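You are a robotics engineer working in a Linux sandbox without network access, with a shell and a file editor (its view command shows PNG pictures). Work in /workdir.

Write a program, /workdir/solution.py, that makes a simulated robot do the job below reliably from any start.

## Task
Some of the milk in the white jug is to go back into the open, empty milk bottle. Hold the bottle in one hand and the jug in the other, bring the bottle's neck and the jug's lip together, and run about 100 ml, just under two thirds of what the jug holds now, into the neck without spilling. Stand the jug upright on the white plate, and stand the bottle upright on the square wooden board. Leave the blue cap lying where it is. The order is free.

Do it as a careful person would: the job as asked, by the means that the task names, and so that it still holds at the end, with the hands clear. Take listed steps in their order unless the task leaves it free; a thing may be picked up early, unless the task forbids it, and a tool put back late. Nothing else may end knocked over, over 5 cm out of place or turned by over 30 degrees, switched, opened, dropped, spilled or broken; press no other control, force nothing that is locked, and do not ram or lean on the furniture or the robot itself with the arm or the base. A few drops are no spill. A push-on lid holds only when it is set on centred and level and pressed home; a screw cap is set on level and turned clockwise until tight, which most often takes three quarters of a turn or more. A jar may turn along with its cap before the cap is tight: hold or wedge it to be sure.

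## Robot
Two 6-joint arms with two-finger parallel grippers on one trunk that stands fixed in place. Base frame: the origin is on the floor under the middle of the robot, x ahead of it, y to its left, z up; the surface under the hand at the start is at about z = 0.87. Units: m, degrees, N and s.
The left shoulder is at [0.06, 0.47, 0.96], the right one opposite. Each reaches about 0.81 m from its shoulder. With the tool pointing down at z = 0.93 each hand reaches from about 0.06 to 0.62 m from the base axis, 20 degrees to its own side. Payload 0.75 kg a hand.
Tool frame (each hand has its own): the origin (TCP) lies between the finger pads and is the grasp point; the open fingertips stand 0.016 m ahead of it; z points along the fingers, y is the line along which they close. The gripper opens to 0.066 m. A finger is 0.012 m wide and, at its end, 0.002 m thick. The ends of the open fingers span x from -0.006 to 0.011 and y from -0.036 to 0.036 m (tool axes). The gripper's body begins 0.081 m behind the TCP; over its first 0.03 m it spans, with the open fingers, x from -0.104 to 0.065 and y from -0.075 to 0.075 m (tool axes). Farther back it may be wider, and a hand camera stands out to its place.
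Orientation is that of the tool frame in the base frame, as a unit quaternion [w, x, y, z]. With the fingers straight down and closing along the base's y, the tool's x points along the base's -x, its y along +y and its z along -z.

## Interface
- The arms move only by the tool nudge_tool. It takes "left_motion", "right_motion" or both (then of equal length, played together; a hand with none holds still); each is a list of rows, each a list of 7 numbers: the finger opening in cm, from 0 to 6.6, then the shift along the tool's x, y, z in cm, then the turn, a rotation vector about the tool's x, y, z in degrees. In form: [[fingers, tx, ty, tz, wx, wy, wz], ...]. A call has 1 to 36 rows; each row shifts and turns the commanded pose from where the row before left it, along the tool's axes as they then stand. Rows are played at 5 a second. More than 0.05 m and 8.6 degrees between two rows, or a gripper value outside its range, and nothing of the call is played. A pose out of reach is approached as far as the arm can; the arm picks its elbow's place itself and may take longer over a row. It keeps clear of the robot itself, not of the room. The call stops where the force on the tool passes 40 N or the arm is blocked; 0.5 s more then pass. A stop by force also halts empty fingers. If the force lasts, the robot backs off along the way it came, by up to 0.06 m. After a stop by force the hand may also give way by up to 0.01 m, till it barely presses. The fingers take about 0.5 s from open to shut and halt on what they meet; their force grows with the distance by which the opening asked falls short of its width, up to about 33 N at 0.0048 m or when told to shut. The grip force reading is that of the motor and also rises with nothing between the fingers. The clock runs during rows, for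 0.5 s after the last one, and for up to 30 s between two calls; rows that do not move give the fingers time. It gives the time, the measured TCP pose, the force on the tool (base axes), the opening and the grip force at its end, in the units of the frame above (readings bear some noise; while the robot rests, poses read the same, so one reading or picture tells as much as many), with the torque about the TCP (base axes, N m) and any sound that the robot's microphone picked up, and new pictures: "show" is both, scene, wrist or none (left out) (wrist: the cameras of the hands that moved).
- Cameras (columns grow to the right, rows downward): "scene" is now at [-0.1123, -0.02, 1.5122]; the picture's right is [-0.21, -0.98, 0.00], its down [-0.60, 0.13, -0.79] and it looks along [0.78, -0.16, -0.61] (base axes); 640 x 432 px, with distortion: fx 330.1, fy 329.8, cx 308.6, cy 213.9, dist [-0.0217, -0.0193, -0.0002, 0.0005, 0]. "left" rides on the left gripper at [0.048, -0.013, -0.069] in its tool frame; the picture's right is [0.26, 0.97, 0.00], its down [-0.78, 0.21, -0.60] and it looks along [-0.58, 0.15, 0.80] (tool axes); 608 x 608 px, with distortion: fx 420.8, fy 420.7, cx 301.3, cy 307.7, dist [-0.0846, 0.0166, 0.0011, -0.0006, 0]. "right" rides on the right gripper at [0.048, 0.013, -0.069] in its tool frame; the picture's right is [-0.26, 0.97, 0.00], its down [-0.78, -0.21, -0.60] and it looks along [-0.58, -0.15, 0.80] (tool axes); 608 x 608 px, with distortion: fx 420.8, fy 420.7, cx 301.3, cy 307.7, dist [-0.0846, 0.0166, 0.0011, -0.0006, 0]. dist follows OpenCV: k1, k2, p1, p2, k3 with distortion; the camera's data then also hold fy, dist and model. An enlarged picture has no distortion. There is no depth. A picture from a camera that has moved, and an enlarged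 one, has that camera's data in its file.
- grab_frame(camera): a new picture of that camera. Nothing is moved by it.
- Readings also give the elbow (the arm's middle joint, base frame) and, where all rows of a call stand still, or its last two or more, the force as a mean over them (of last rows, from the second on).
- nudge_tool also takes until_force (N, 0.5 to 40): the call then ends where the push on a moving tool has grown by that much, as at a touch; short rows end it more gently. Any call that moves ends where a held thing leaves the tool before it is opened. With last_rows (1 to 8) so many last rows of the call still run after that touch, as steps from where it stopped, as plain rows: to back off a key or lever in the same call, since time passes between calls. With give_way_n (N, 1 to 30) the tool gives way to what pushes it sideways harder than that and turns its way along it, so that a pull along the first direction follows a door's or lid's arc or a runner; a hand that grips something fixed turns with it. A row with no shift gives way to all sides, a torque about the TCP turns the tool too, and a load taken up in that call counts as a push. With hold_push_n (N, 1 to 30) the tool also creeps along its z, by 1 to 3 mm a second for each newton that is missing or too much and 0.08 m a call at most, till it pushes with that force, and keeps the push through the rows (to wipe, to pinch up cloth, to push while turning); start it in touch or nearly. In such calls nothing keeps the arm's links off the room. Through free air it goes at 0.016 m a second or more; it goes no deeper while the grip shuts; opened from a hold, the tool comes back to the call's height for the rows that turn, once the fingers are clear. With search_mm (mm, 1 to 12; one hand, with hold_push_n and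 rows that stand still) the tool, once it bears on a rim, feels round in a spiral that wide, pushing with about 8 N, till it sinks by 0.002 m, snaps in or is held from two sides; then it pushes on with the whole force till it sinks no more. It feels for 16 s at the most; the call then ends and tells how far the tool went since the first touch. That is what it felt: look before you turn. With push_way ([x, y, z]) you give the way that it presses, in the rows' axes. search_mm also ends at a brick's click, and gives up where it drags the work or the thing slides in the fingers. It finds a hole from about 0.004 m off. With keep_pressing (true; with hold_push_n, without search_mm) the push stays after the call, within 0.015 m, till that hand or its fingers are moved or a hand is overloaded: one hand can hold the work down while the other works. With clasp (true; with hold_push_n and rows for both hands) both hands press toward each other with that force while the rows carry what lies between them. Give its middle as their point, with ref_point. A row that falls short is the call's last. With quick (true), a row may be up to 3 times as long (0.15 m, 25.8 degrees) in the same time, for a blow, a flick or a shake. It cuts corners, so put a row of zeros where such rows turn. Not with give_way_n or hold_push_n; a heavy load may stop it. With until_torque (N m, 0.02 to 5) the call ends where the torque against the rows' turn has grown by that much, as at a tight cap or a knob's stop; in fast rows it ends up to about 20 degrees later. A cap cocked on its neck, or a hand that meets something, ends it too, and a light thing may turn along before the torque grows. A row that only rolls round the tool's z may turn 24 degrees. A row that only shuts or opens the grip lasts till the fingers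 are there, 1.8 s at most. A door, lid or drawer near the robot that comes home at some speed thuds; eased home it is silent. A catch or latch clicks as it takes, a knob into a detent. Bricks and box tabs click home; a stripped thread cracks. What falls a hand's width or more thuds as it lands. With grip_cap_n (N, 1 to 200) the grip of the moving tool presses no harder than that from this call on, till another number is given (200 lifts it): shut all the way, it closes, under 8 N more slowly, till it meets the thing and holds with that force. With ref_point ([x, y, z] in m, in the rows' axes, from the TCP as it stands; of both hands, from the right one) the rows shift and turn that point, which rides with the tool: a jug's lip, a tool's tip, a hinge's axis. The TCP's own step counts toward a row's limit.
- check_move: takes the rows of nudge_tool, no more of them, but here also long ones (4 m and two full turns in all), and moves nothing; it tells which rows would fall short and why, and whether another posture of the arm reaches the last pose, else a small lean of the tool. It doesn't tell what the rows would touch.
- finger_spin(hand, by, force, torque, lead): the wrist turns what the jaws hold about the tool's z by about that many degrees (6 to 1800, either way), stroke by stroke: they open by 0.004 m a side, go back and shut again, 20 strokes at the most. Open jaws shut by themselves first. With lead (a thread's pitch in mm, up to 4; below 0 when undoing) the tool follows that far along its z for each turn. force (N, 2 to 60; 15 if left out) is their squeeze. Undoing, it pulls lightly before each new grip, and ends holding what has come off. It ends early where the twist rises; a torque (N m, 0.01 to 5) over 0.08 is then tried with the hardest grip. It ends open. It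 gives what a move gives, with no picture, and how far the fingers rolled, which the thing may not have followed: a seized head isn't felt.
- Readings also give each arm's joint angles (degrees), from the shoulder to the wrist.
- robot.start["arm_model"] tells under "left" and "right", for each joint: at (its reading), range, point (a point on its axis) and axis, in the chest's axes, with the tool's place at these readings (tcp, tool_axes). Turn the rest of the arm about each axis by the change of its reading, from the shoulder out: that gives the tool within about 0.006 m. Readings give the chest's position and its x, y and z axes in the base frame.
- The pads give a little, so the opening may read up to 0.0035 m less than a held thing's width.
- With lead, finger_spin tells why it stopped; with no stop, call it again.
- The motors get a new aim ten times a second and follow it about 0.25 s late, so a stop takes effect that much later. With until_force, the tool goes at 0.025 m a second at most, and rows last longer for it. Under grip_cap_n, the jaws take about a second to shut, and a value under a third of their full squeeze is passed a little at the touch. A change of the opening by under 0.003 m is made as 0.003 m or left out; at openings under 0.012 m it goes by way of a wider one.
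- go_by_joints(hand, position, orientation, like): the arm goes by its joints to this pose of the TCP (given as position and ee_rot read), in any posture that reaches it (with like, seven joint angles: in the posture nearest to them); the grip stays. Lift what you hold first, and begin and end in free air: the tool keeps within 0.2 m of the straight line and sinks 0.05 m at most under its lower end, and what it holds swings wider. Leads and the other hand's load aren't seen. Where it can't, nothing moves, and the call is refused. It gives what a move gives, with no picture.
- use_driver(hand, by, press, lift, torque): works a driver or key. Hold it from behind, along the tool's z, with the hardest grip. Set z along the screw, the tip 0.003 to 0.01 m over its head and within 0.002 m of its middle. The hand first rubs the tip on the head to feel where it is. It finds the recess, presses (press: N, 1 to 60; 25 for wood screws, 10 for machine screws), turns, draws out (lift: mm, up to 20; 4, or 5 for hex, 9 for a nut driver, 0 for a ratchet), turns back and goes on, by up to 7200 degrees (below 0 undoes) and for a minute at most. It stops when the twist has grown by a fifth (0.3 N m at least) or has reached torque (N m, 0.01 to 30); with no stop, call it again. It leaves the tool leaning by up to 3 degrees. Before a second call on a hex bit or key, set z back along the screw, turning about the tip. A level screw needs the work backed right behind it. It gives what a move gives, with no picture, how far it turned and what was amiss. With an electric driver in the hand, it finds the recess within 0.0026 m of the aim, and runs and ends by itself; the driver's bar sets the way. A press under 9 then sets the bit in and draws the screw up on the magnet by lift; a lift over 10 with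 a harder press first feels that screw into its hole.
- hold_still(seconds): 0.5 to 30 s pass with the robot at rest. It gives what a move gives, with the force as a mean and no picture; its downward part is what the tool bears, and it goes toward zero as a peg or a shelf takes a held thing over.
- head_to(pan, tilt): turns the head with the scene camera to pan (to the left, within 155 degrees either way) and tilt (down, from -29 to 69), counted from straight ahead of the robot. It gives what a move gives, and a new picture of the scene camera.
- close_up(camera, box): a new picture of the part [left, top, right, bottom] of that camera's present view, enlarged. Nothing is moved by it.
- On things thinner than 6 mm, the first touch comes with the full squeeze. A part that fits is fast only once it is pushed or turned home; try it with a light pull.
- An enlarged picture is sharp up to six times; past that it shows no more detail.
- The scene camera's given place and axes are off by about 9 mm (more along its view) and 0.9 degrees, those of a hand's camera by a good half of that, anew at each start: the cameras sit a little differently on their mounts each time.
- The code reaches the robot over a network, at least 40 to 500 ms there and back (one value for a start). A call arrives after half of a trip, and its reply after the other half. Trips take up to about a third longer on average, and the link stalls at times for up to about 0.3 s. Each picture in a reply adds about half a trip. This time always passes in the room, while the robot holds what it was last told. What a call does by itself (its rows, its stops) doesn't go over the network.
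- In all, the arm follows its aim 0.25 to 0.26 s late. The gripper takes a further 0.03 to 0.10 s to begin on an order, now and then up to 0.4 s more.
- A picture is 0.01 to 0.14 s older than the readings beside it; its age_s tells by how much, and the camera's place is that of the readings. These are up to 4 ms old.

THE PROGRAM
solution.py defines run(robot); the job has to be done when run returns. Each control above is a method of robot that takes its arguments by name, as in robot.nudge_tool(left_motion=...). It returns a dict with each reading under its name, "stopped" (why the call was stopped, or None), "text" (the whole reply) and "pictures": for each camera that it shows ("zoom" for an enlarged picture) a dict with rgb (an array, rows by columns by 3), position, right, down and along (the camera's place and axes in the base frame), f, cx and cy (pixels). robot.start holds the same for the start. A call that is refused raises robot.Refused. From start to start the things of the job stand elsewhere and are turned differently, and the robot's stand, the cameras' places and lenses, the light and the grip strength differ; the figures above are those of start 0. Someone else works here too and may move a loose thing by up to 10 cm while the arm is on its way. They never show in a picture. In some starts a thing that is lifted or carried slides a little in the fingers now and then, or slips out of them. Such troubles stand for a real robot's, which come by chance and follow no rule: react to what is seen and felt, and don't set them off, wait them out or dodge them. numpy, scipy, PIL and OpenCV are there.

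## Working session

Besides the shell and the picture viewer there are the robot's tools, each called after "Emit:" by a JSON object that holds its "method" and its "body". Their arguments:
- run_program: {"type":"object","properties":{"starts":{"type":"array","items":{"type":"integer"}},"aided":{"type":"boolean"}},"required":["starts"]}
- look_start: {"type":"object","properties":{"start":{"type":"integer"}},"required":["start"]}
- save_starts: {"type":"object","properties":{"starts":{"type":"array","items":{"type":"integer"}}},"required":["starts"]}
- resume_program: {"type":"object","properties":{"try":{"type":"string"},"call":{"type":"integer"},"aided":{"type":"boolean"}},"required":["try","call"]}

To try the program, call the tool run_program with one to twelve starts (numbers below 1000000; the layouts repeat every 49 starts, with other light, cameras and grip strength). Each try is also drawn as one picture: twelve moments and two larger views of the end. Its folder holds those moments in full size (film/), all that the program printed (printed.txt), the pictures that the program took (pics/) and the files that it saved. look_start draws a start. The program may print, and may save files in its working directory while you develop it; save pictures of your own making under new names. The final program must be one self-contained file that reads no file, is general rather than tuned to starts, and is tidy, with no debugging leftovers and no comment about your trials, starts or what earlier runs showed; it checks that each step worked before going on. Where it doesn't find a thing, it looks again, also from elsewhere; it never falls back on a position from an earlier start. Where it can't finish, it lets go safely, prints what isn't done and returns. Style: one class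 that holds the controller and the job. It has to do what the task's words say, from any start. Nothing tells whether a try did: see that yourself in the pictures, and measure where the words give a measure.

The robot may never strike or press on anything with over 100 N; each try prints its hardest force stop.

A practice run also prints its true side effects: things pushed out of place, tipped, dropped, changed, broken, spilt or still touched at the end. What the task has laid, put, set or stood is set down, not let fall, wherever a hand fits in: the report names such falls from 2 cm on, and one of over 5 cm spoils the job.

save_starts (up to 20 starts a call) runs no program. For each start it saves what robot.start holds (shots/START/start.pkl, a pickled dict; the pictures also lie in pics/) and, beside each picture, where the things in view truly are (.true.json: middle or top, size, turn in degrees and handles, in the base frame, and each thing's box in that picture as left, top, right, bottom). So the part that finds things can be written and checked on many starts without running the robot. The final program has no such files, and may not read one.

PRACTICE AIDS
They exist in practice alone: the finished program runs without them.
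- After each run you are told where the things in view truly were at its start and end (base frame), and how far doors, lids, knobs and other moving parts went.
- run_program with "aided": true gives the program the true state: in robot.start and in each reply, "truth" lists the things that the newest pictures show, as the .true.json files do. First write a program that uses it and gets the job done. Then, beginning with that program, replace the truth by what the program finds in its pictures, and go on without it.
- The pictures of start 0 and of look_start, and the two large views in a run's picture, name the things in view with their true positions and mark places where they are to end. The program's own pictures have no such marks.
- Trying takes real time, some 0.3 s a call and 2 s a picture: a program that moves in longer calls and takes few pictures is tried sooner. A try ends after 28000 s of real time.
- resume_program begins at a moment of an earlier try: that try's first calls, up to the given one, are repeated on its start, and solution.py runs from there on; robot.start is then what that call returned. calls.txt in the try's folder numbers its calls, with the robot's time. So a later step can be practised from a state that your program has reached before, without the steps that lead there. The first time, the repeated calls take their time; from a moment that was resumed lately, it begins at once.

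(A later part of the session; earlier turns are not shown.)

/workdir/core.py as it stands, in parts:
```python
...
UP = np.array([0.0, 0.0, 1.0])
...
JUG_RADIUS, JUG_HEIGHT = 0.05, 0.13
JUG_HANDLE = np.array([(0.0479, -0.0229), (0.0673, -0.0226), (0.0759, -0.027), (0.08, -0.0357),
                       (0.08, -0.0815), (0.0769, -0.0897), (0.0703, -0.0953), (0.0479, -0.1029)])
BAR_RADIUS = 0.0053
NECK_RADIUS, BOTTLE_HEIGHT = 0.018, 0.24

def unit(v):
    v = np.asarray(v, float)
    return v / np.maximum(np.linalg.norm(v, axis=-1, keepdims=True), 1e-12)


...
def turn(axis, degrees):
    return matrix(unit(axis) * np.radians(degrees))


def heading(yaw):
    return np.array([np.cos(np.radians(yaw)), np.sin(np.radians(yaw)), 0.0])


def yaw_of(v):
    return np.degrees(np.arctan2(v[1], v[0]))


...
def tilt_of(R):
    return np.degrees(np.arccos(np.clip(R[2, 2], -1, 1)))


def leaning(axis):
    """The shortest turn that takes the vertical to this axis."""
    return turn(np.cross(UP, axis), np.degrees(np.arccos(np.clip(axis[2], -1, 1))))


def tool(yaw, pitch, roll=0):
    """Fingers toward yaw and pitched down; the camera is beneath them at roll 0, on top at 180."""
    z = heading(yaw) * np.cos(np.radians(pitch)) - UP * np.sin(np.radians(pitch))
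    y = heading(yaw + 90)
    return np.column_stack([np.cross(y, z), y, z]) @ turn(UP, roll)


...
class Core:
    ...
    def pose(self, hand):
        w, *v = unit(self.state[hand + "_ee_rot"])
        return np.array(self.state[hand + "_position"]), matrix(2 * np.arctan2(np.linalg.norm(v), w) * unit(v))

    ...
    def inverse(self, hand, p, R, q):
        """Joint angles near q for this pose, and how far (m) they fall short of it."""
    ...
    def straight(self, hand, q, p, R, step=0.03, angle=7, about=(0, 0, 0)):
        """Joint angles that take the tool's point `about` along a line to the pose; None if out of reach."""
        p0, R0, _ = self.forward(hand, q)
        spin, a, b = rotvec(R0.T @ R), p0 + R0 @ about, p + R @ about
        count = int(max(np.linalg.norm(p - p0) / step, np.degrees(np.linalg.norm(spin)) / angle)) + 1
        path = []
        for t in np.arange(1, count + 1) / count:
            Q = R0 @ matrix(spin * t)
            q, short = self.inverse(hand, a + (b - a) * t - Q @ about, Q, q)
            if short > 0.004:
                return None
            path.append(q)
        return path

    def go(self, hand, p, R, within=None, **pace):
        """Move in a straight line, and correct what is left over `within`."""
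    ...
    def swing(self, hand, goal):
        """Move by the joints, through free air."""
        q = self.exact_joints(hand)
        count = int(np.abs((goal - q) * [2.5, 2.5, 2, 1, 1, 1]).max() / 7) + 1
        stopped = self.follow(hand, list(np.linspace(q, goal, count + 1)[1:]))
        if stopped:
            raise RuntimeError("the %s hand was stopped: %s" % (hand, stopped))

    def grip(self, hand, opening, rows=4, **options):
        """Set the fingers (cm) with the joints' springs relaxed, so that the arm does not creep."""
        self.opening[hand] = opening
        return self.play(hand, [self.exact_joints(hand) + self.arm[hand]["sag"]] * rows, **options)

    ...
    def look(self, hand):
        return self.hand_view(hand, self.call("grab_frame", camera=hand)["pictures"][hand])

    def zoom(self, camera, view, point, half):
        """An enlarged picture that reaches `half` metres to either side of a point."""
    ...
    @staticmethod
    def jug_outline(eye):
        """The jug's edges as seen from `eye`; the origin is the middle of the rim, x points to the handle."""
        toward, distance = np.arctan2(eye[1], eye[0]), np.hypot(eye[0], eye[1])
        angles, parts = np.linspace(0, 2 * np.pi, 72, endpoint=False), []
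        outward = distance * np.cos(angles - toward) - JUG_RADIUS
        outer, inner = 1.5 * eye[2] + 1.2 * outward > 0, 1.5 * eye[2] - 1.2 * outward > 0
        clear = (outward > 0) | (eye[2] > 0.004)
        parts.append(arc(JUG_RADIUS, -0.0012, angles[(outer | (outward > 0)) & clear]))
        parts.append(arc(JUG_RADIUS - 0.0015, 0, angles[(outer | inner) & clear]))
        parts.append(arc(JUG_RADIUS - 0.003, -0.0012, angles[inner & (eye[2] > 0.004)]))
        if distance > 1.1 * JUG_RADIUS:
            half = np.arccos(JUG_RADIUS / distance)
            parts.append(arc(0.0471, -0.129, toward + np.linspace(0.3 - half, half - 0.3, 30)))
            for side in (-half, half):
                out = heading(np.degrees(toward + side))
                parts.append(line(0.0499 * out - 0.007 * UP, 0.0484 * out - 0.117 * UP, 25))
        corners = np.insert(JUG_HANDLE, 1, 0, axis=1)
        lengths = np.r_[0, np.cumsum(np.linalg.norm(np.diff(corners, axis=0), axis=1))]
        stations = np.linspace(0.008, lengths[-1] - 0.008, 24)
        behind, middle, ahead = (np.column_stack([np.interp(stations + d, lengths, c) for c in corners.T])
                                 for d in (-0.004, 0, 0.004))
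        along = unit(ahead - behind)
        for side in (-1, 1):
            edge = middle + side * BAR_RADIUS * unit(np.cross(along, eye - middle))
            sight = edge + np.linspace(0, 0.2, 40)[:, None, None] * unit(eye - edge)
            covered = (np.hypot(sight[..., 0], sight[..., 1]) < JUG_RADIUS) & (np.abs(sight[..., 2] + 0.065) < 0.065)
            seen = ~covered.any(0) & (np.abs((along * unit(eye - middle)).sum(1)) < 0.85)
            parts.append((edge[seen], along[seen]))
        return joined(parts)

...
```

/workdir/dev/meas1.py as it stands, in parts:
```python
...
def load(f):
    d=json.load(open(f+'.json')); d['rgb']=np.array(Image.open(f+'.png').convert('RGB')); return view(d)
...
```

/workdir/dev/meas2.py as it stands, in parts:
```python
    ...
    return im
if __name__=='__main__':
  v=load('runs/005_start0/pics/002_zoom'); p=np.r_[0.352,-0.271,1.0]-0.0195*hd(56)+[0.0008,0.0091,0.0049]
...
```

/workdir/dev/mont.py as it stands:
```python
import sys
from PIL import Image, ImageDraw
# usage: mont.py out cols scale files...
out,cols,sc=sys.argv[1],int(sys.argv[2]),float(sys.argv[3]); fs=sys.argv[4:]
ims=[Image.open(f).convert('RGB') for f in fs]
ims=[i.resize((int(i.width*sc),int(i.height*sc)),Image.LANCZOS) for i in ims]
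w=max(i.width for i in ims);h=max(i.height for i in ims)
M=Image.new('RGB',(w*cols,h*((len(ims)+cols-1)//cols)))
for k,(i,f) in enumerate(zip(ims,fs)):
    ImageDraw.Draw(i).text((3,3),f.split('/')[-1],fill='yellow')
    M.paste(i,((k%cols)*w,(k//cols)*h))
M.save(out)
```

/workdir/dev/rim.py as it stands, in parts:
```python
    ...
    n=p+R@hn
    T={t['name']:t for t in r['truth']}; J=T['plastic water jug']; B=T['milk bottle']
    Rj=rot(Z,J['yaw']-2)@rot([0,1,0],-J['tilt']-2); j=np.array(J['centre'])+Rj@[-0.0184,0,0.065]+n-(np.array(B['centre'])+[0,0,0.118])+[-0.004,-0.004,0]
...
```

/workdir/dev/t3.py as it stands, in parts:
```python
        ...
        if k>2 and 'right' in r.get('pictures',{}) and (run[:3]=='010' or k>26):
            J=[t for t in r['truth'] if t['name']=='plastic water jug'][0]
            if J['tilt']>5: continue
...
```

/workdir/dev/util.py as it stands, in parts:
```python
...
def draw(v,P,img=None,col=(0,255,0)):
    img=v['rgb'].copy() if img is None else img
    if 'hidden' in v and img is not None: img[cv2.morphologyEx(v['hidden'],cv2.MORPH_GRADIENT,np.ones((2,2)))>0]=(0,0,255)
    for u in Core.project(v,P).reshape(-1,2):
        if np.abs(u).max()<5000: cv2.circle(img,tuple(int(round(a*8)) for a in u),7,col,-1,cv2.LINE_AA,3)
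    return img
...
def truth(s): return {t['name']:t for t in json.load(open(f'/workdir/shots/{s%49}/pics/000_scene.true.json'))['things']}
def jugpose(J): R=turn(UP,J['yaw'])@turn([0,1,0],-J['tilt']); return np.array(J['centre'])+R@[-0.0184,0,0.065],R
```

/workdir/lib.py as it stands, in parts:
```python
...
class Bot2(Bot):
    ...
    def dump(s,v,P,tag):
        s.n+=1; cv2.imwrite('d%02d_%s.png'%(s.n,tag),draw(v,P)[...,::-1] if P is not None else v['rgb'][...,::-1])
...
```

View /workdir/dev/v.png

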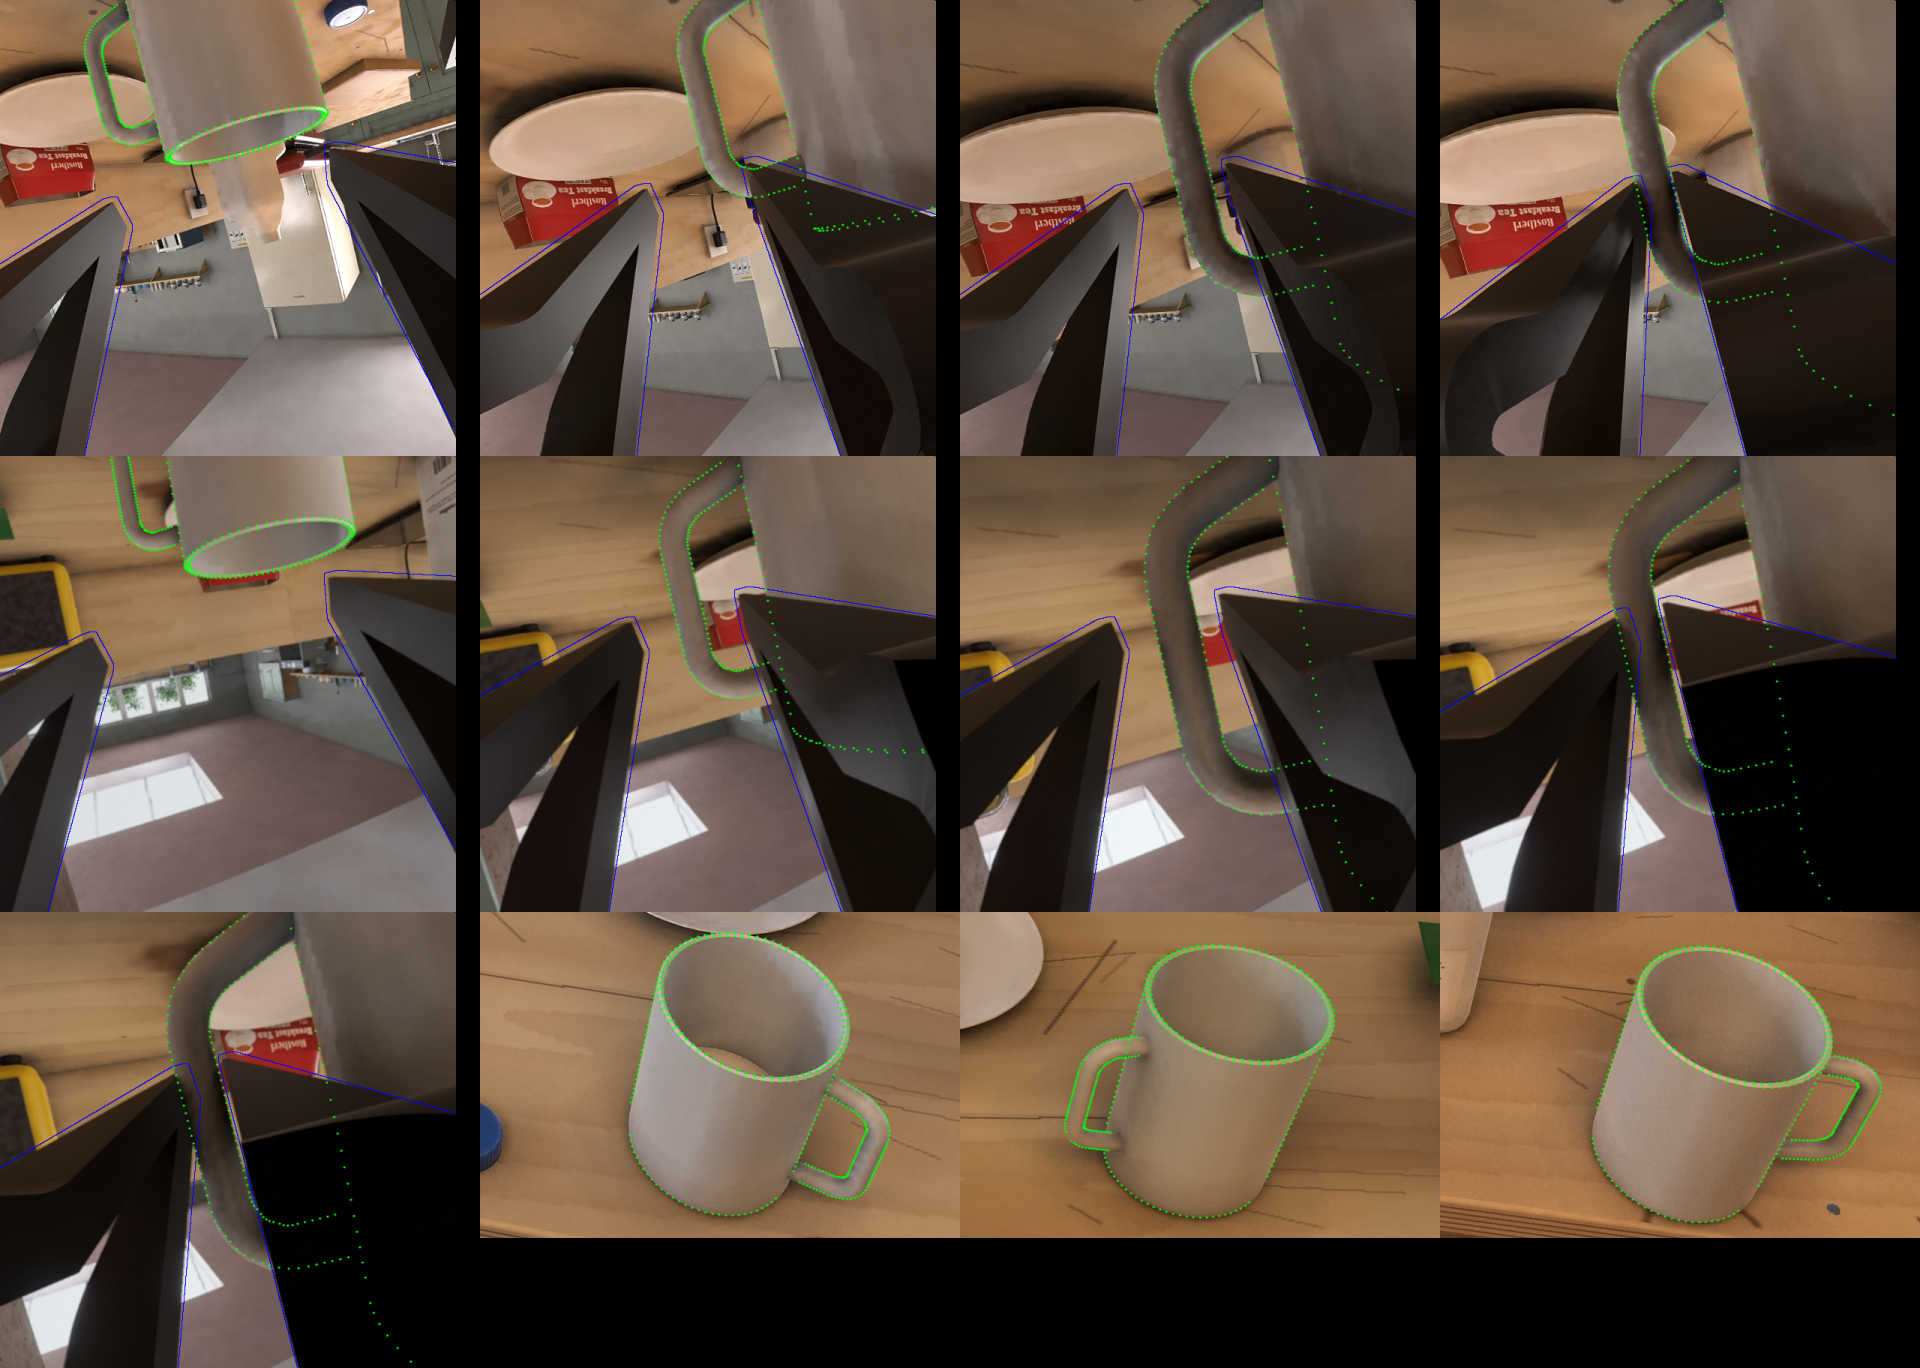

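```bash
cd /workdir && python3 - <<'E'
s=open('core.py').read()
a=s.index("JUG_HANDLE = "); b=s.index("NECK_RADIUS, BOTTLE")
s=s[:a]+'''JUG_HANDLE = np.array([(0.048, -0.0241), (0.068, -0.0229), (0.076, -0.0271), (0.08, -0.0351),
                       (0.08, -0.0824), (0.077, -0.0899), (0.071, -0.0952), (0.048, -0.1036)])
BAR_RADIUS = 0.0054
'''+s[b:]
open('core.py','w').write(s)
E
cat > dev/dbg.py <<'E'
from util import *
class Debug:
    "mixin: logs every reply, draws every fit"
    def __init__(s,robot,*a):
        s.log=[robot.start]; s.truth={}; s.n=0; s.see(robot.start); s.tag=''; s.quiet=True; s.fits=[]
        super().__init__(robot,*a); s.quiet=False
    def see(s,r):
        for t in r.get('truth',[]) or []: s.truth[t['name']]=t
    def call(s,c,**k):
        r=super().call(c,**k); s.log.append(r); s.see(r)
        for l in r.get('text','').split('\n'):
            if 'out of reach' in l or 'sound' in l: print('   !',len(s.log)-1,l[:150])
        if r.get('stopped'): print('   ! STOP',len(s.log)-1,r['stopped'])
        return r
    def fit(s,v,o,p,R,*a,**k):
        out=super().fit(v,o,p,R,*a,**k)
        if not s.quiet:
            name=getattr(o,'__name__','x').replace('_outline','').strip('<>'); P=out[0]+o(out[1].T@(v['eye']-out[0]))[0]@out[1].T
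            s.fits.append((len(s.log)-1,name,{k:x for k,x in v.items() if k!='log'},P,p,R,a,k,out))
        return out
    def save(s):
        pickle.dump(s.log,open('log.pkl','wb')); pickle.dump([(n,name,{k:x for k,x in v.items() if k not in('rgb','hidden')},*r) for n,name,v,*r in s.fits],open('fits.pkl','wb'))
        for i,(n,name,v,P,*_,out) in enumerate(s.fits):
            im=draw(v,P); cv2.putText(im,'%d %s %.2f'%(n,name,out[2]),(5,22),0,0.7,(255,255,0),2); cv2.imwrite('f%03d_%03d_%s.jpg'%(i,n,name),im[...,::-1])
    def dumpstate(s,f): pickle.dump({k:v for k,v in s.__dict__.items() if k not in('robot','log','fits','state')},open(f,'wb'))
E
cat > dev/exp.py <<'E'
from dbg import *
class X(Debug,Core):
    def tr(s,n='plastic water jug'): t=s.truth[n]; return t['centre'],t['yaw'],t['tilt']
    def held(s,h): p,R=s.pose(h); a,B=s.hold[h]; return p+R@a,R@B
    def note(s,h,p,R): a,B=s.pose(h); s.hold[h]=B.T@(p-a),B.T@R
    def carry(s,h,p,R,**k): a,B=s.hold[h]; G=R@B.T; s.go(h,p-G@a,G,**k)
    def prepare(s):
        s.hold={}; jp,Rj=jugpose(s.truth['plastic water jug']); n=np.r_[s.truth['milk bottle']['centre'][:2],1.11]
        js,Rs,sc=s.fit(s.zoom('scene',s.scene,jp-0.06*UP,0.135),s.jug_outline,jp,Rj,0.012,1,2,reach=80,tries=4,good=0.5); print('scene jug',js-jp,tilt_of(Rs),sc)
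        s.level=leaning(Rs[:,2]).T
        ns,_,sc=s.fit(s.zoom('scene',s.scene,n,0.1),s.neck_outline,n+js-jp,np.eye(3),0.005,0.7,reach=60,tries=4,good=0.5); print('scene neck',ns-n,sc)
        az=yaw_of(jp-[0.06,-0.47,0]); s.go('right',jp+UP*0.075-heading(az)*0.035,tool(az,90)); v=s.look('right'); s.zoom('right',v,jp-UP*0.04,0.08)
        G=tool(90,30); g=np.array([0.080,0,-0.050])
        s.go('right',jp+Rj@(g-G[:,2]*0.14+[-0.06,0,0.03]),Rj@G)
        jp,Rj,sc=s.fit(s.look('right'),s.jug_outline,jp,Rj,0.007,3,2,pivot=s.pose('right')[0],reach=80,tries=6,good=0.5); s.opening['right']=3.0; print('far',sc)
        s.go('right',jp+Rj@(g-G[:,2]*0.045-G[:,0]*0.003),Rj@G,within=0.003)
        jp,Rj,sc=s.fit(s.look('right'),s.jug_outline,jp,Rj,0.003,1,1,pivot=s.pose('right')[0],reach=40,tries=4,good=0.45); print('near',sc)
        s.go('right',jp+Rj@(g-G[:,0]*0.003+G[:,2]*0.002),Rj@G,step=0.012,within=0.002)
        s.grip('right',0,5)
        jp,Rj,sc=s.fit(s.look('right'),s.jug_outline,jp,Rj,0.003,1,2,pivot=s.pose('right')[0],reach=40,tries=4,good=0.45); s.note('right',jp,Rj); print('held',sc,s.hold['right'][0],s.tr())
        p=s.pose('right')[0]; Q=leaning(Rj[:,2]).T; s.note('right',p+Q@(jp-p),Q@Rj)
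        az=yaw_of(n-[0.06,0.47,0]); R=tool(az+20,15,180); Rn=np.eye(3)
        q,e=s.inverse('left',n-R[:,2]*0.16,R,[-az,0,110,-60,30,-110]); s.swing('left',q)
        for d in (0.07,0.035):
            s.go('left',n-UP*0.008-Rn@R[:,2]*d,Rn@R,within=0.004)
            n,Rn,sc=s.fit(s.look('left'),s.neck_outline,n,Rn,0.008 if d>0.05 else 0.003,3 if d>0.05 else 1.5,pivot=s.pose('left')[0],reach=90 if d>0.05 else 40,tries=5,good=0.55); Rn=leaning(Rn[:,2]); print('neck',sc,Rn[:,2])
        R=Rn@R; s.go('left',n-Rn[:,2]*0.008-R[:,0]*0.003-R[:,2]*0.006,R,step=0.012,within=0.002)
        s.skew=s.pose('left')[1].T@Rn.T@s.pose('left')[1]      # true axes = read axes @ skew
        s.grip('left',0,6,grip_cap_n=15)
        n,Rn1,sc=s.fit(s.look('left'),s.neck_outline,n,Rn,0.003,1.5,reach=40,tries=3,good=0.55); print('held',sc,Rn1[:,2],s.tr('milk bottle'))
        p,R=s.pose('left'); e,A=s.mount['left']; s.mount['left']=s.skew@e,s.skew@A; Q=R@s.skew@R.T; n=p+Q@(n-p); s.note('left',n,np.eye(3)); s.off=n-ns
        s.carry('left',n+UP*0.03,np.eye(3),step=0.01)
        N=np.array([0.42,-0.05,1.14]); s.carry('left',N,turn(UP,yaw_of(N-[0.06,0.47,0])-az),within=0.004); s.grip('left',0,1)
        n,Rn,sc=s.fit(s.look('left'),s.neck_outline,*s.held('left'),0.002,2,reach=30,tries=3,good=0.55); s.note('left',n,Rn); print('there',sc,n,Rn[:,2],s.tr('milk bottle'))
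        jp,Rj=s.held('right'); s.carry('right',jp+UP*0.03,Rj,step=0.01); s.carry('right',jp+UP*0.14,Rj,step=0.02); s.m=175
        s.put(-0.05,0.05,45,step=0.02,angle=3); s.sfit(0.012,3)
        s.put(-0.02,0.03,55,step=0.008,angle=1.5); s.sfit(0.004,1); s.lfit(0.005,1.5,80,8)
        s.put(0,0.027,60,step=0.005,angle=1); s.sfit(0.004,1,False); s.lfit(0.002,1,40,4)
        s.dumpstate('/workdir/dev/state.pkl'); print('calls',len(s.log)-1,s.arm['left']['band'],s.arm['right']['band'],s.arm['right']['sag'])
    def put(s,ahead,above,t,side=0,**k):
        n=s.held('left')[0]; R=turn(heading(s.m+90),t)@turn(UP,s.m+180); L=np.array([-0.0485,0,0]); a,B=s.hold['right']
        s.carry('right',n+heading(s.m)*ahead+heading(s.m+90)*side+UP*above-R@L,R,about=a+B@L,**k)
    def sfit(s,shift,lean,use=True):
        p,R=s.held('right'); v=s.zoom('scene',s.scene,p-s.off-0.02*R[:,2],0.15)
        p1,R1,sc=s.fit(v,s.jug_outline,p-s.off,s.level.T@R,shift,lean,2,reach=80 if shift>0.005 else 30,tries=5,good=0.5); R1=s.level@R1
        if use: s.note('right',p1+s.off,R1)
        print('  scene %.2f tilt %.1f'%(sc,tilt_of(R1)),p1+s.off-p,s.tr()); return tilt_of(R1)
    def lfit(s,shift,lean,reach,tries):
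        p,R=s.held('right'); p1,R1,sc=s.fit(s.look('left'),s.jug_outline,p,R,shift,lean,pivot=p-0.0485*R[:,0],reach=reach,tries=tries,good=0.5)
        s.note('right',p1,R1); d=p1+unit(R1[:,2]*R1[2,2]-UP)*0.0485-s.held('left')[0]
        print('%d t%.1f left %.2f tilt %.1f'%(len(s.log)-1,s.state['time'],sc,tilt_of(R1)),'lip',np.round(1000*turn(UP,-s.m)@d,1),'moved',np.round(1000*(p1-p),1),s.tr()[1:],s.tr('milk bottle')[0][2])
E
cat > solution.py <<'E'
import sys; sys.path.insert(0,'/workdir/dev')
from exp import *
def run(robot):
    x=X(robot)
    try: x.prepare()
    finally: x.save()
E
```

```text
(no output)
```

Emit:
{"method": "run_program", "body": {"starts": [32], "aided": true}}

```text
start 32: the program crashed; ended at 33 s after 28 calls; force stops 0; side effects: milk is still touched; water jug is still touched; picture: runs/015_start32/film.png
truly, at the start (base frame, m): milk bottle middle [0.521, 0.035, 0.991], turned 108.0 degrees; plastic water jug middle [0.395, -0.258, 0.935], turned -27.0 degrees; side plate middle [0.607, -0.196, 0.88], turned -82.0 degrees; veneered panel middle [0.359, 0.229, 0.879], turned 120.0 degrees; dish cloth middle [0.382, -0.568, 0.871], its own corners [[0.476, -0.667, 0.871], [0.482, -0.479, 0.871], [0.294, -0.472, 0.871], [0.288, -0.66, 0.871]], 100% lying open; sandwich press switch middle [0.529, 0.39, 0.898], turned to -7.0 degrees (shut -7.0, open 7.0); packet of digestives middle [0.569, -0.58, 0.903], turned -100.0 degrees; sandwich press plate middle [0.643, 0.5, 0.963], turned to -0.0 degrees (shut 0.0, open 100.0); sandwich press middle [0.666, 0.5, 0.904], turned -90.0 degrees
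truly, at the end (base frame, m): milk bottle middle [0.42, -0.049, 1.024], turned 96.0 degrees; plastic water jug middle [0.398, -0.262, 1.069], turned -22.0 degrees; side plate middle [0.607, -0.196, 0.88], turned -82.0 degrees; veneered panel middle [0.359, 0.229, 0.879], turned 120.0 degrees; lid middle [0.32, -0.07, 0.877], turned 90.0 degrees; kitchen scale tare button middle [0.624, 0.125, 0.889], slid to -0.0 (shut 0.0, open 0.002); dish cloth middle [0.382, -0.568, 0.871], its own corners [[0.476, -0.667, 0.871], [0.482, -0.479, 0.871], [0.294, -0.472, 0.871], [0.288, -0.66, 0.871]], 100% lying open; packet of digestives middle [0.569, -0.58, 0.903], turned -100.0 degrees; tea box middle [0.77, -0.157, 0.909], turned -90.0 degrees; kitchen scale middle [0.71, 0.18, 0.879], turned -90.0 degrees
truly, parts that move: sandwich press switch turns from -7 (shut) to 7 (open) degrees: -7 at the start, -7 to -7 on the way, -7 at the end; sandwich press plate turns from 0 (shut) to 100 (open) degrees: -0 at the start, -0 to -0 on the way, -0 at the end; radio volume knob turns from 0 (shut) to 270 (open) degrees: 0 at the start, 0 to 0 on the way, 0 at the end; kitchen scale tare button slides from 0 (shut) to 2 (open) mm: -0 at the start, -0 to -0 on the way, -0 at the end
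scene jug [ 0.0111  0.0035 -0.008 ] 0.33389574222679824 0.5983809433203888
scene neck [ 0.007   0.0048 -0.0079] 0.6669400696097972
far 0.6094789259021768
near 0.27444346729789026
held 0.34991124524026274 [-0.0452  0.0783 -0.0254] ([0.4, -0.256, 0.935], -22.0, 0)
neck 0.7071929414641382 [-0.0336 -0.0468  0.9983]
neck 0.690757028976944 [-0.0346 -0.0425  0.9985]
held 0.7555454645020919 [-0.0395 -0.0445  0.9982] ([0.521, 0.035, 0.992], 108.0, 0)
there 0.6357874362968688 [ 0.418  -0.0517  1.1429] [-0.0093  0.0025  1.    ] ([0.42, -0.049, 1.023], 96.0, 1)
Traceback (most recent call last):
  File "solution.py", line 5, in run
    try: x.prepare()
         ~~~~~~~~~^^
  File "/workdir/dev/exp.py", line 36, in prepare
    s.put(-0.05,0.05,45,step=0.02,angle=3); s.sfit(0.012,3)
    ~~~~~^^^^^^^^^^^^^^^^^^^^^^^^^^^^^^^^^
  File "/workdir/dev/exp.py", line 42, in put
    s.carry('right',n+heading(s.m)*ahead+heading(s.m+90)*side+UP*above-R@L,R,about=a+B@L,**k)
    ~~~~~~~^^^^^^^^^^^^^^^^^^^^^^^^^^^^^^^^^^^^^^^^^^^^^^^^^^^^^^^^^^^^^^^^^^^^^^^^^^^^^^^^^^
  File "/workdir/dev/exp.py", line 6, in carry
    def carry(s,h,p,R,**k): a,B=s.hold[h]; G=R@B.T; s.go(h,p-G@a,G,**k)
                                                    ~~~~^^^^^^^^^^^^^^^
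  File "/workdir/core.py", line 203, in go
    raise RuntimeError("the %s hand cannot reach %s" % (hand, np.round(p, 2)))
RuntimeError: the right hand cannot reach [ 0.59 -0.07  1.25]
```

```bash
cd /workdir; d=$(ls -d runs/* | tail -1); echo $d; head -c 1500 $d/printed.txt; python3 dev/mont.py dev/v.png 5 0.55 $d/f*.jpg
```

```text
runs/015_start32
scene jug [ 0.0111  0.0035 -0.008 ] 0.33389574222679824 0.5983809433203888
scene neck [ 0.007   0.0048 -0.0079] 0.6669400696097972
far 0.6094789259021768
near 0.27444346729789026
held 0.34991124524026274 [-0.0452  0.0783 -0.0254] ([0.4, -0.256, 0.935], -22.0, 0)
neck 0.7071929414641382 [-0.0336 -0.0468  0.9983]
neck 0.690757028976944 [-0.0346 -0.0425  0.9985]
held 0.7555454645020919 [-0.0395 -0.0445  0.9982] ([0.521, 0.035, 0.992], 108.0, 0)
there 0.6357874362968688 [ 0.418  -0.0517  1.1429] [-0.0093  0.0025  1.    ] ([0.42, -0.049, 1.023], 96.0, 1)
Traceback (most recent call last):
  File "solution.py", line 5, in run
    try: x.prepare()
         ~~~~~~~~~^^
  File "/workdir/dev/exp.py", line 36, in prepare
    s.put(-0.05,0.05,45,step=0.02,angle=3); s.sfit(0.012,3)
    ~~~~~^^^^^^^^^^^^^^^^^^^^^^^^^^^^^^^^^
  File "/workdir/dev/exp.py", line 42, in put
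    s.carry('right',n+heading(s.m)*ahead+heading(s.m+90)*side+UP*above-R@L,R,about=a+B@L,**k)
    ~~~~~~~^^^^^^^^^^^^^^^^^^^^^^^^^^^^^^^^^^^^^^^^^^^^^^^^^^^^^^^^^^^^^^^^^^^^^^^^^^^^^^^^^^
  File "/workdir/dev/exp.py", line 6, in carry
    def carry(s,h,p,R,**k): a,B=s.hold[h]; G=R@B.T; s.go(h,p-G@a,G,**k)
                                                    ~~~~^^^^^^^^^^^^^^^
  File "/workdir/core.py", line 203
```

View /workdir/dev/v.png

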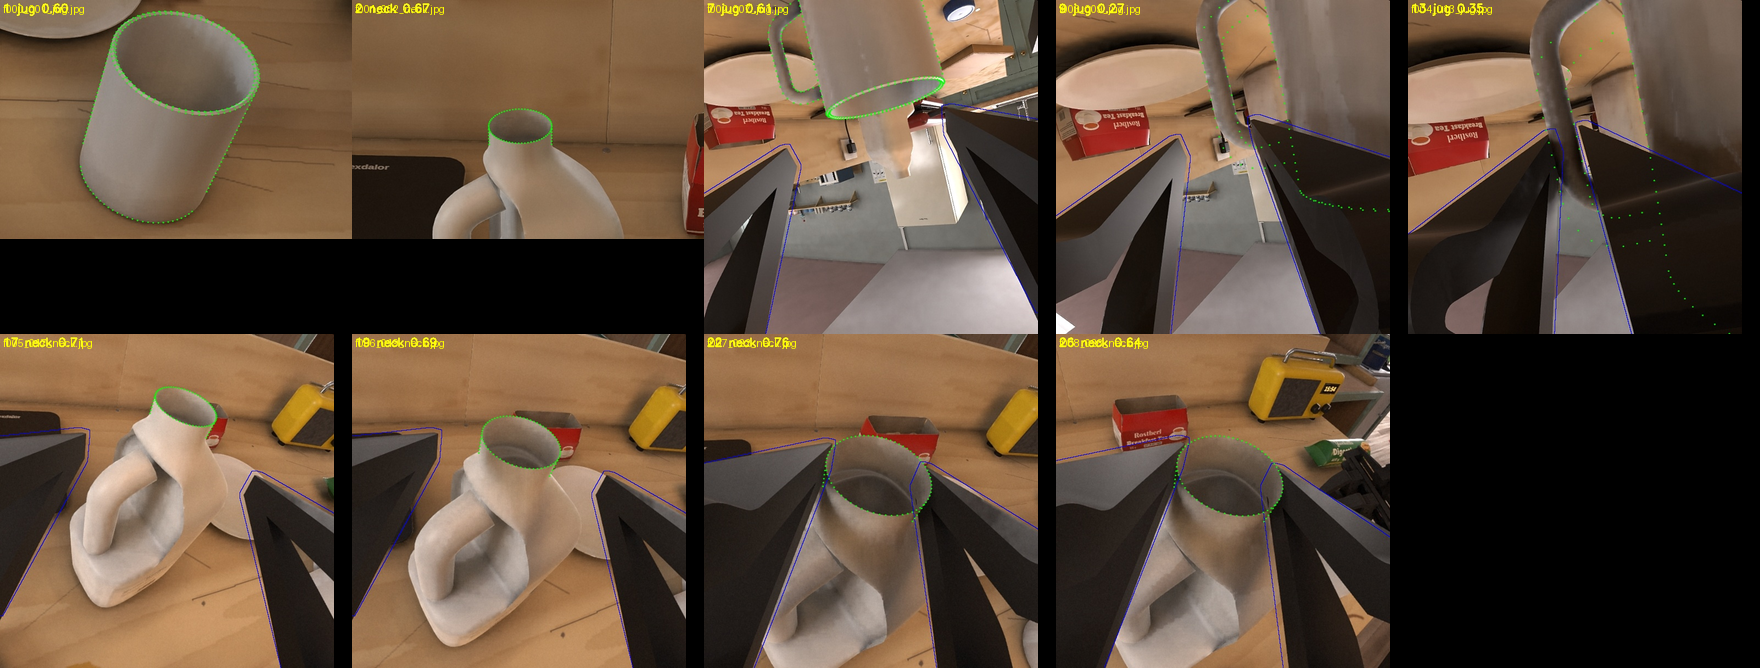

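```bash
cd /workdir && cat > dev/cfg2.py <<'E'
from util import *
import itertools
np.set_printoptions(precision=0,suppress=True,linewidth=200)
c=Core(None,pickle.load(open('shots/0/start.pkl','rb')))
EYE=np.array([-0.1123,-0.02,1.5122])
def boxes(h):
    s=1 if h=='right' else -1
    return [((-.03,-.075,-.115),(.03,.075,-.081)),((-.104,-.025,-.125),(-.02,.025,-.07)),((-.035,-.04,-.23),(.035,.04,-.11)),((.035,s*.013-.013,-.095),(.066,s*.013+.013,-.069)),((-.022,-.045,-.081),(.022,.045,-.04)),((-.012,-.03,-.04),(.015,.03,-.0))]
def sdf(P,h,p,R):
    Q=(P-p)@R; return np.min([np.linalg.norm(np.maximum(0,np.maximum(np.array(a)-Q,Q-np.array(b))),axis=-1) for a,b in boxes(h)],0)
def pts(h,p,R):
    return np.vstack([np.array(list(itertools.product(*[np.linspace(a[i],b[i],4) for i in range(3)]))) for a,b in boxes(h)])@R.T+p
a=np.linspace(0,2*np.pi,24,endpoint=False)
def jp_(neck,m,t,ah,ab):
    R=turn(heading(m+90),t)@turn(UP,m+180); return neck+UP*ab+heading(m)*ah-R@np.array([-0.0485,0,0]),R
if __name__=='__main__':
  res=[]
  for nx,ny,m,phi,lo in itertools.product((0.34,0.38,0.42),(-0.12,-0.06,0),(165,175,185,195),(20,30),(20,)):
    neck=np.array([nx,ny,1.14]); G=tool(90,phi); g=np.array([0.08,0,-0.05])
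    az=yaw_of(neck-[0.06,0.47,0]); Rl=tool(az+lo,15,180); pl=neck-UP*0.008-Rl[:,2]*0.006
    ql,e=c.inverse('left',pl,Rl,[-az,0,110,-60,30,-110]); ok=e<1e-3
    q=np.array([20,0,90,60,40,-90.]); Q=[]
    for t,ah,ab in ((40,-0.03,0.05),(55,-0.02,0.03),(68,0.004,0.015),(83,0.004,0.01)):
        jp,Rj=jp_(neck,m,t,ah,ab); p,R=jp+Rj@g,Rj@G
        q,e=c.inverse('right',p,R,q); Q.append(q); ok&=e<1e-3
    Q=np.array(Q)
    if not ok: continue
    J_=np.vstack([np.c_[0.05*np.cos(a),0.05*np.sin(a),0*a+z] for z in (0,-0.04,-0.08,-0.13)])@Rj.T+jp
    c1=sdf(pts('right',p,R),'left',pl,Rl).min(); c2=sdf(J_[J_[:,2]>1.165],'left',pl,Rl).min()
    T=np.vstack([J_[:24],neck+0.018*np.c_[np.cos(a),np.sin(a),0*a]]); S=T[:,None]+np.linspace(0.01,0.4,50)[None,:,None]*unit(EYE-T)[:,None]
    D=np.minimum(sdf(S,'right',p,R),sdf(S,'left',pl,Rl)).min(1); vr=(D[:24]>0.002).mean(); vn=(D[24:]>0.002).mean()
    res.append((nx,ny,m,phi,c1,c2,vr,vn,np.abs(Q[:,4]).min(),Q[:,2].min(),ql[2],Q[2],Q[3]-Q[2]))
  res=[r for r in res if r[4]>0.025 and r[5]>0.012 and r[8]>14 and r[9]>35 and r[10]>45]
  for r in res: print('%.2f %.2f m%d phi%d clr %.3f %.3f vis %.2f %.2f q6 %.0f elbow %.0f %.0f'%r[:11],r[11],r[12])
E
python3 dev/cfg2.py
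```

```text
0.34 -0.12 m165 phi20 clr 0.070 0.018 vis 0.79 0.38 q6 19 elbow 82 72 [  32.  -10.   97.   67.   26. -137.] [  5.  -4.   4.   7.  -8. -21.]
0.34 -0.12 m175 phi20 clr 0.073 0.013 vis 0.88 0.38 q6 33 elbow 72 72 [  29.   -5.   92.   74.   39. -145.] [  4.  -5.   6.   7.  -6. -20.]
0.34 -0.12 m175 phi30 clr 0.066 0.013 vis 0.71 0.38 q6 18 elbow 69 72 [  34.   -8.   92.   55.   28. -126.] [  4.  -5.   7.  13. -10. -25.]
0.34 -0.06 m175 phi20 clr 0.072 0.014 vis 0.83 0.38 q6 25 elbow 63 88 [  37.    1.   85.   68.   31. -138.] [  4.  -5.   6.   9.  -7. -22.]
0.34 0.00 m165 phi30 clr 0.057 0.022 vis 0.67 0.42 q6 15 elbow 58 101 [ 52.   5.  78. -17.  19. -53.] [  5.  -3.   5. -39.  -4.  25.]
0.34 0.00 m175 phi20 clr 0.072 0.016 vis 0.79 0.42 q6 19 elbow 51 101 [  44.    9.   74.   58.   26. -128.] [  4.  -4.   6.   9.  -7. -23.]
0.38 -0.12 m165 phi20 clr 0.070 0.020 vis 0.79 0.33 q6 23 elbow 72 66 [  28.   -4.   90.   69.   30. -139.] [  4.  -4.   5.   9.  -7. -22.]
0.38 -0.12 m175 phi20 clr 0.072 0.015 vis 0.88 0.33 q6 37 elbow 59 66 [  26.    2.   84.   74.   42. -144.] [  3.  -6.   7.   8.  -5. -21.]
0.38 -0.12 m175 phi30 clr 0.066 0.015 vis 0.75 0.33 q6 22 elbow 57 66 [  30.   -1.   85.   57.   31. -129.] [  4.  -6.   8.  14.  -9. -26.]
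0.38 -0.06 m165 phi20 clr 0.069 0.022 vis 0.79 0.33 q6 15 elbow 64 83 [  37.    2.   83.   59.   23. -128.] [  4.  -4.   5.   9.  -8. -22.]
0.38 -0.06 m175 phi20 clr 0.071 0.016 vis 0.83 0.33 q6 29 elbow 49 83 [  34.    8.   76.   68.   35. -138.] [  3.  -5.   7.   9.  -6. -22.]
0.38 -0.06 m175 phi30 clr 0.064 0.016 vis 0.75 0.33 q6 15 elbow 45 83 [  38.    5.   77.   45.   26. -117.] [  4.  -5.   8.  13. -11. -26.]
0.42 -0.12 m165 phi20 clr 0.069 0.022 vis 0.79 0.25 q6 27 elbow 59 58 [  26.    3.   82.   69.   33. -139.] [  4.  -5.   6.   9.  -6. -22.]
0.42 -0.12 m175 phi20 clr 0.071 0.016 vis 0.88 0.25 q6 40 elbow 42 58 [  23.    9.   74.   73.   45. -142.] [  2.  -6.   8.   8.  -5. -21.]
0.42 -0.12 m175 phi30 clr 0.064 0.016 vis 0.75 0.25 q6 26 elbow 39 58 [  27.    6.   77.   58.   35. -130.] [  3.  -6.   9.  14.  -9. -27.]
0.42 -0.06 m165 phi20 clr 0.068 0.023 vis 0.75 0.33 q6 19 elbow 50 76 [  33.    9.   74.   59.   27. -129.] [  4.  -4.   6.   9.  -7. -23.]
```

```bash
cd /workdir
python3 - <<'E'
s=open('dev/exp.py').read()
s=s.replace("G=tool(90,30)","G=tool(90,22)").replace("[-0.06,0,0.03]","[-0.05,0,0.045]").replace("; s.opening['right']=3.0; print('far',sc)","; print('far',sc)")
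s=s.replace("g-G[:,2]*0.045-G[:,0]*0.003),Rj@G,within=0.003)","g-G[:,2]*0.06+[-0.012,0,0]),Rj@G)")
s=s.replace("jp,Rj,0.003,1,1,pivot=s.pose('right')[0],reach=40,tries=4,good=0.45); print('near',sc)","jp,Rj,0.005,2,1,pivot=s.pose('right')[0],reach=60,tries=8,good=0.45); print('near',sc)\n        s.opening['right']=3.0; s.go('right',jp+Rj@(g-G[:,0]*0.003-G[:,2]*0.035),Rj@G,step=0.01,within=0.003)")
s=s.replace("jp,Rj,0.003,1,2,pivot=s.pose('right')[0],reach=40,tries=4,good=0.45); s.note","jp,Rj,0.004,1.5,2,pivot=s.pose('right')[0],reach=60,tries=8,good=0.45); s.note")
s=s.replace("        N=np.array([0.42,-0.05,1.14]);","        jp,Rj=s.held('right'); s.carry('right',jp+UP*0.03,Rj,step=0.01); s.m=172; s.carry('right',np.array([0.48,-0.28,1.14]),turn(UP,s.m+180),step=0.02,angle=5); s.sfit(0.012,3)\n        N=np.array([0.39,-0.10,1.14]);")
s=s.replace("        jp,Rj=s.held('right'); s.carry('right',jp+UP*0.03,Rj,step=0.01); s.carry('right',jp+UP*0.14,Rj,step=0.02); s.m=175\n","")
s=s.replace("s.put(-0.05,0.05,45,step=0.02,angle=3); s.sfit(0.012,3)","s.put(-0.06,0.06,30,side=0.08,step=0.02,angle=3); s.put(-0.04,0.045,45,step=0.015,angle=2); s.sfit(0.008,3)")
open('dev/exp.py','w').write(s)
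E
```

```text
(no output)
```

Emit:
{"method": "run_program", "body": {"starts": [32], "aided": true}}

```text
start 32: the program ran to its end; ended at 43 s after 38 calls; force stops 0; side effects: water jug tipped; milk is still touched; water jug is still touched; picture: runs/016_start32/film.png
truly, at the start (base frame, m): milk bottle middle [0.521, 0.035, 0.991], turned 108.0 degrees; plastic water jug middle [0.395, -0.258, 0.935], turned -27.0 degrees; side plate middle [0.607, -0.196, 0.88], turned -82.0 degrees; veneered panel middle [0.359, 0.229, 0.879], turned 120.0 degrees; dish cloth middle [0.382, -0.568, 0.871], its own corners [[0.476, -0.667, 0.871], [0.482, -0.479, 0.871], [0.294, -0.472, 0.871], [0.288, -0.66, 0.871]], 100% lying open; sandwich press switch middle [0.529, 0.39, 0.898], turned to -7.0 degrees (shut -7.0, open 7.0); packet of digestives middle [0.569, -0.58, 0.903], turned -100.0 degrees; sandwich press plate middle [0.643, 0.5, 0.963], turned to -0.0 degrees (shut 0.0, open 100.0); sandwich press middle [0.666, 0.5, 0.904], turned -90.0 degrees
truly, at the end (base frame, m): milk bottle middle [0.392, -0.099, 1.023], turned 91.0 degrees; plastic water jug middle [0.475, -0.107, 1.197], turned -9.0 degrees; side plate middle [0.607, -0.196, 0.88], turned -82.0 degrees; veneered panel middle [0.359, 0.229, 0.879], turned 120.0 degrees; lid middle [0.32, -0.07, 0.877], turned 90.0 degrees
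truly, parts that move: sandwich press switch turns from -7 (shut) to 7 (open) degrees: -7 at the start, -7 to -7 on the way, -7 at the end; sandwich press plate turns from 0 (shut) to 100 (open) degrees: -0 at the start, -0 to -0 on the way, -0 at the end; radio volume knob turns from 0 (shut) to 270 (open) degrees: 0 at the start, 0 to 0 on the way, 0 at the end
scene jug [ 0.0111  0.0035 -0.008 ] 0.33382558661448863 0.5984507827264276
scene neck [ 0.007   0.0048 -0.0079] 0.6669550930688405
far 0.6392825533224643
near 0.44846579048135193
held 0.4802243228614484 [-0.0438  0.0787 -0.0203] ([0.399, -0.261, 0.935], -27.0, 0)
neck 0.701260836033117 [-0.0342 -0.0448  0.9984]
neck 0.6914351345275112 [-0.034  -0.0431  0.9985]
held 0.7528102433603497 [-0.0392 -0.0394  0.9985] ([0.521, 0.035, 0.992], 108.0, 0)
  scene 0.64 tilt 2.4 [-0.0018  0.0024 -0.0081] ([0.496, -0.278, 1.061], -7.0, 2)
there 0.6925092804195274 [ 0.3905 -0.0996  1.1423] [0.0003 0.0113 0.9999] ([0.392, -0.099, 1.023], 91.0, 1)
  scene 0.62 tilt 45.0 [-0.002  -0.0012 -0.0074] ([0.521, -0.11, 1.178], -5.0, 45)
  scene 0.57 tilt 55.8 [-0.0024  0.0002 -0.0005] ([0.496, -0.107, 1.196], -8.0, 56)
35 t40.6 left 0.40 tilt 56.5 lip [-18.8  -3.1  32. ] moved [ 3.3  3.  -3.5] (-9.0, 56) 1.023
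  scene 0.64 tilt 60.0 [-0.0036 -0.0029  0.003 ] ([0.475, -0.107, 1.197], -9.0, 60)
38 t43.1 left 0.42 tilt 59.8 lip [ 0.4 -0.8 28.2] moved [-0.1  0.1  0.2] (-9.0, 60) 1.023
calls 38 [0.15 0.95 0.3  0.15 0.3  0.2 ] [0.15 0.95 0.3  0.15 0.3  0.2 ] [-0.4124 -1.6675  0.3307  1.5228  0.067  -0.4402]
```

```bash
cd /workdir; d=$(ls -d runs/* | tail -1); echo $d; python3 dev/mont.py dev/v.png 5 0.55 $(ls $d/f*.jpg | sed -n '3,5p;9,20p')
```

```text
runs/016_start32
```

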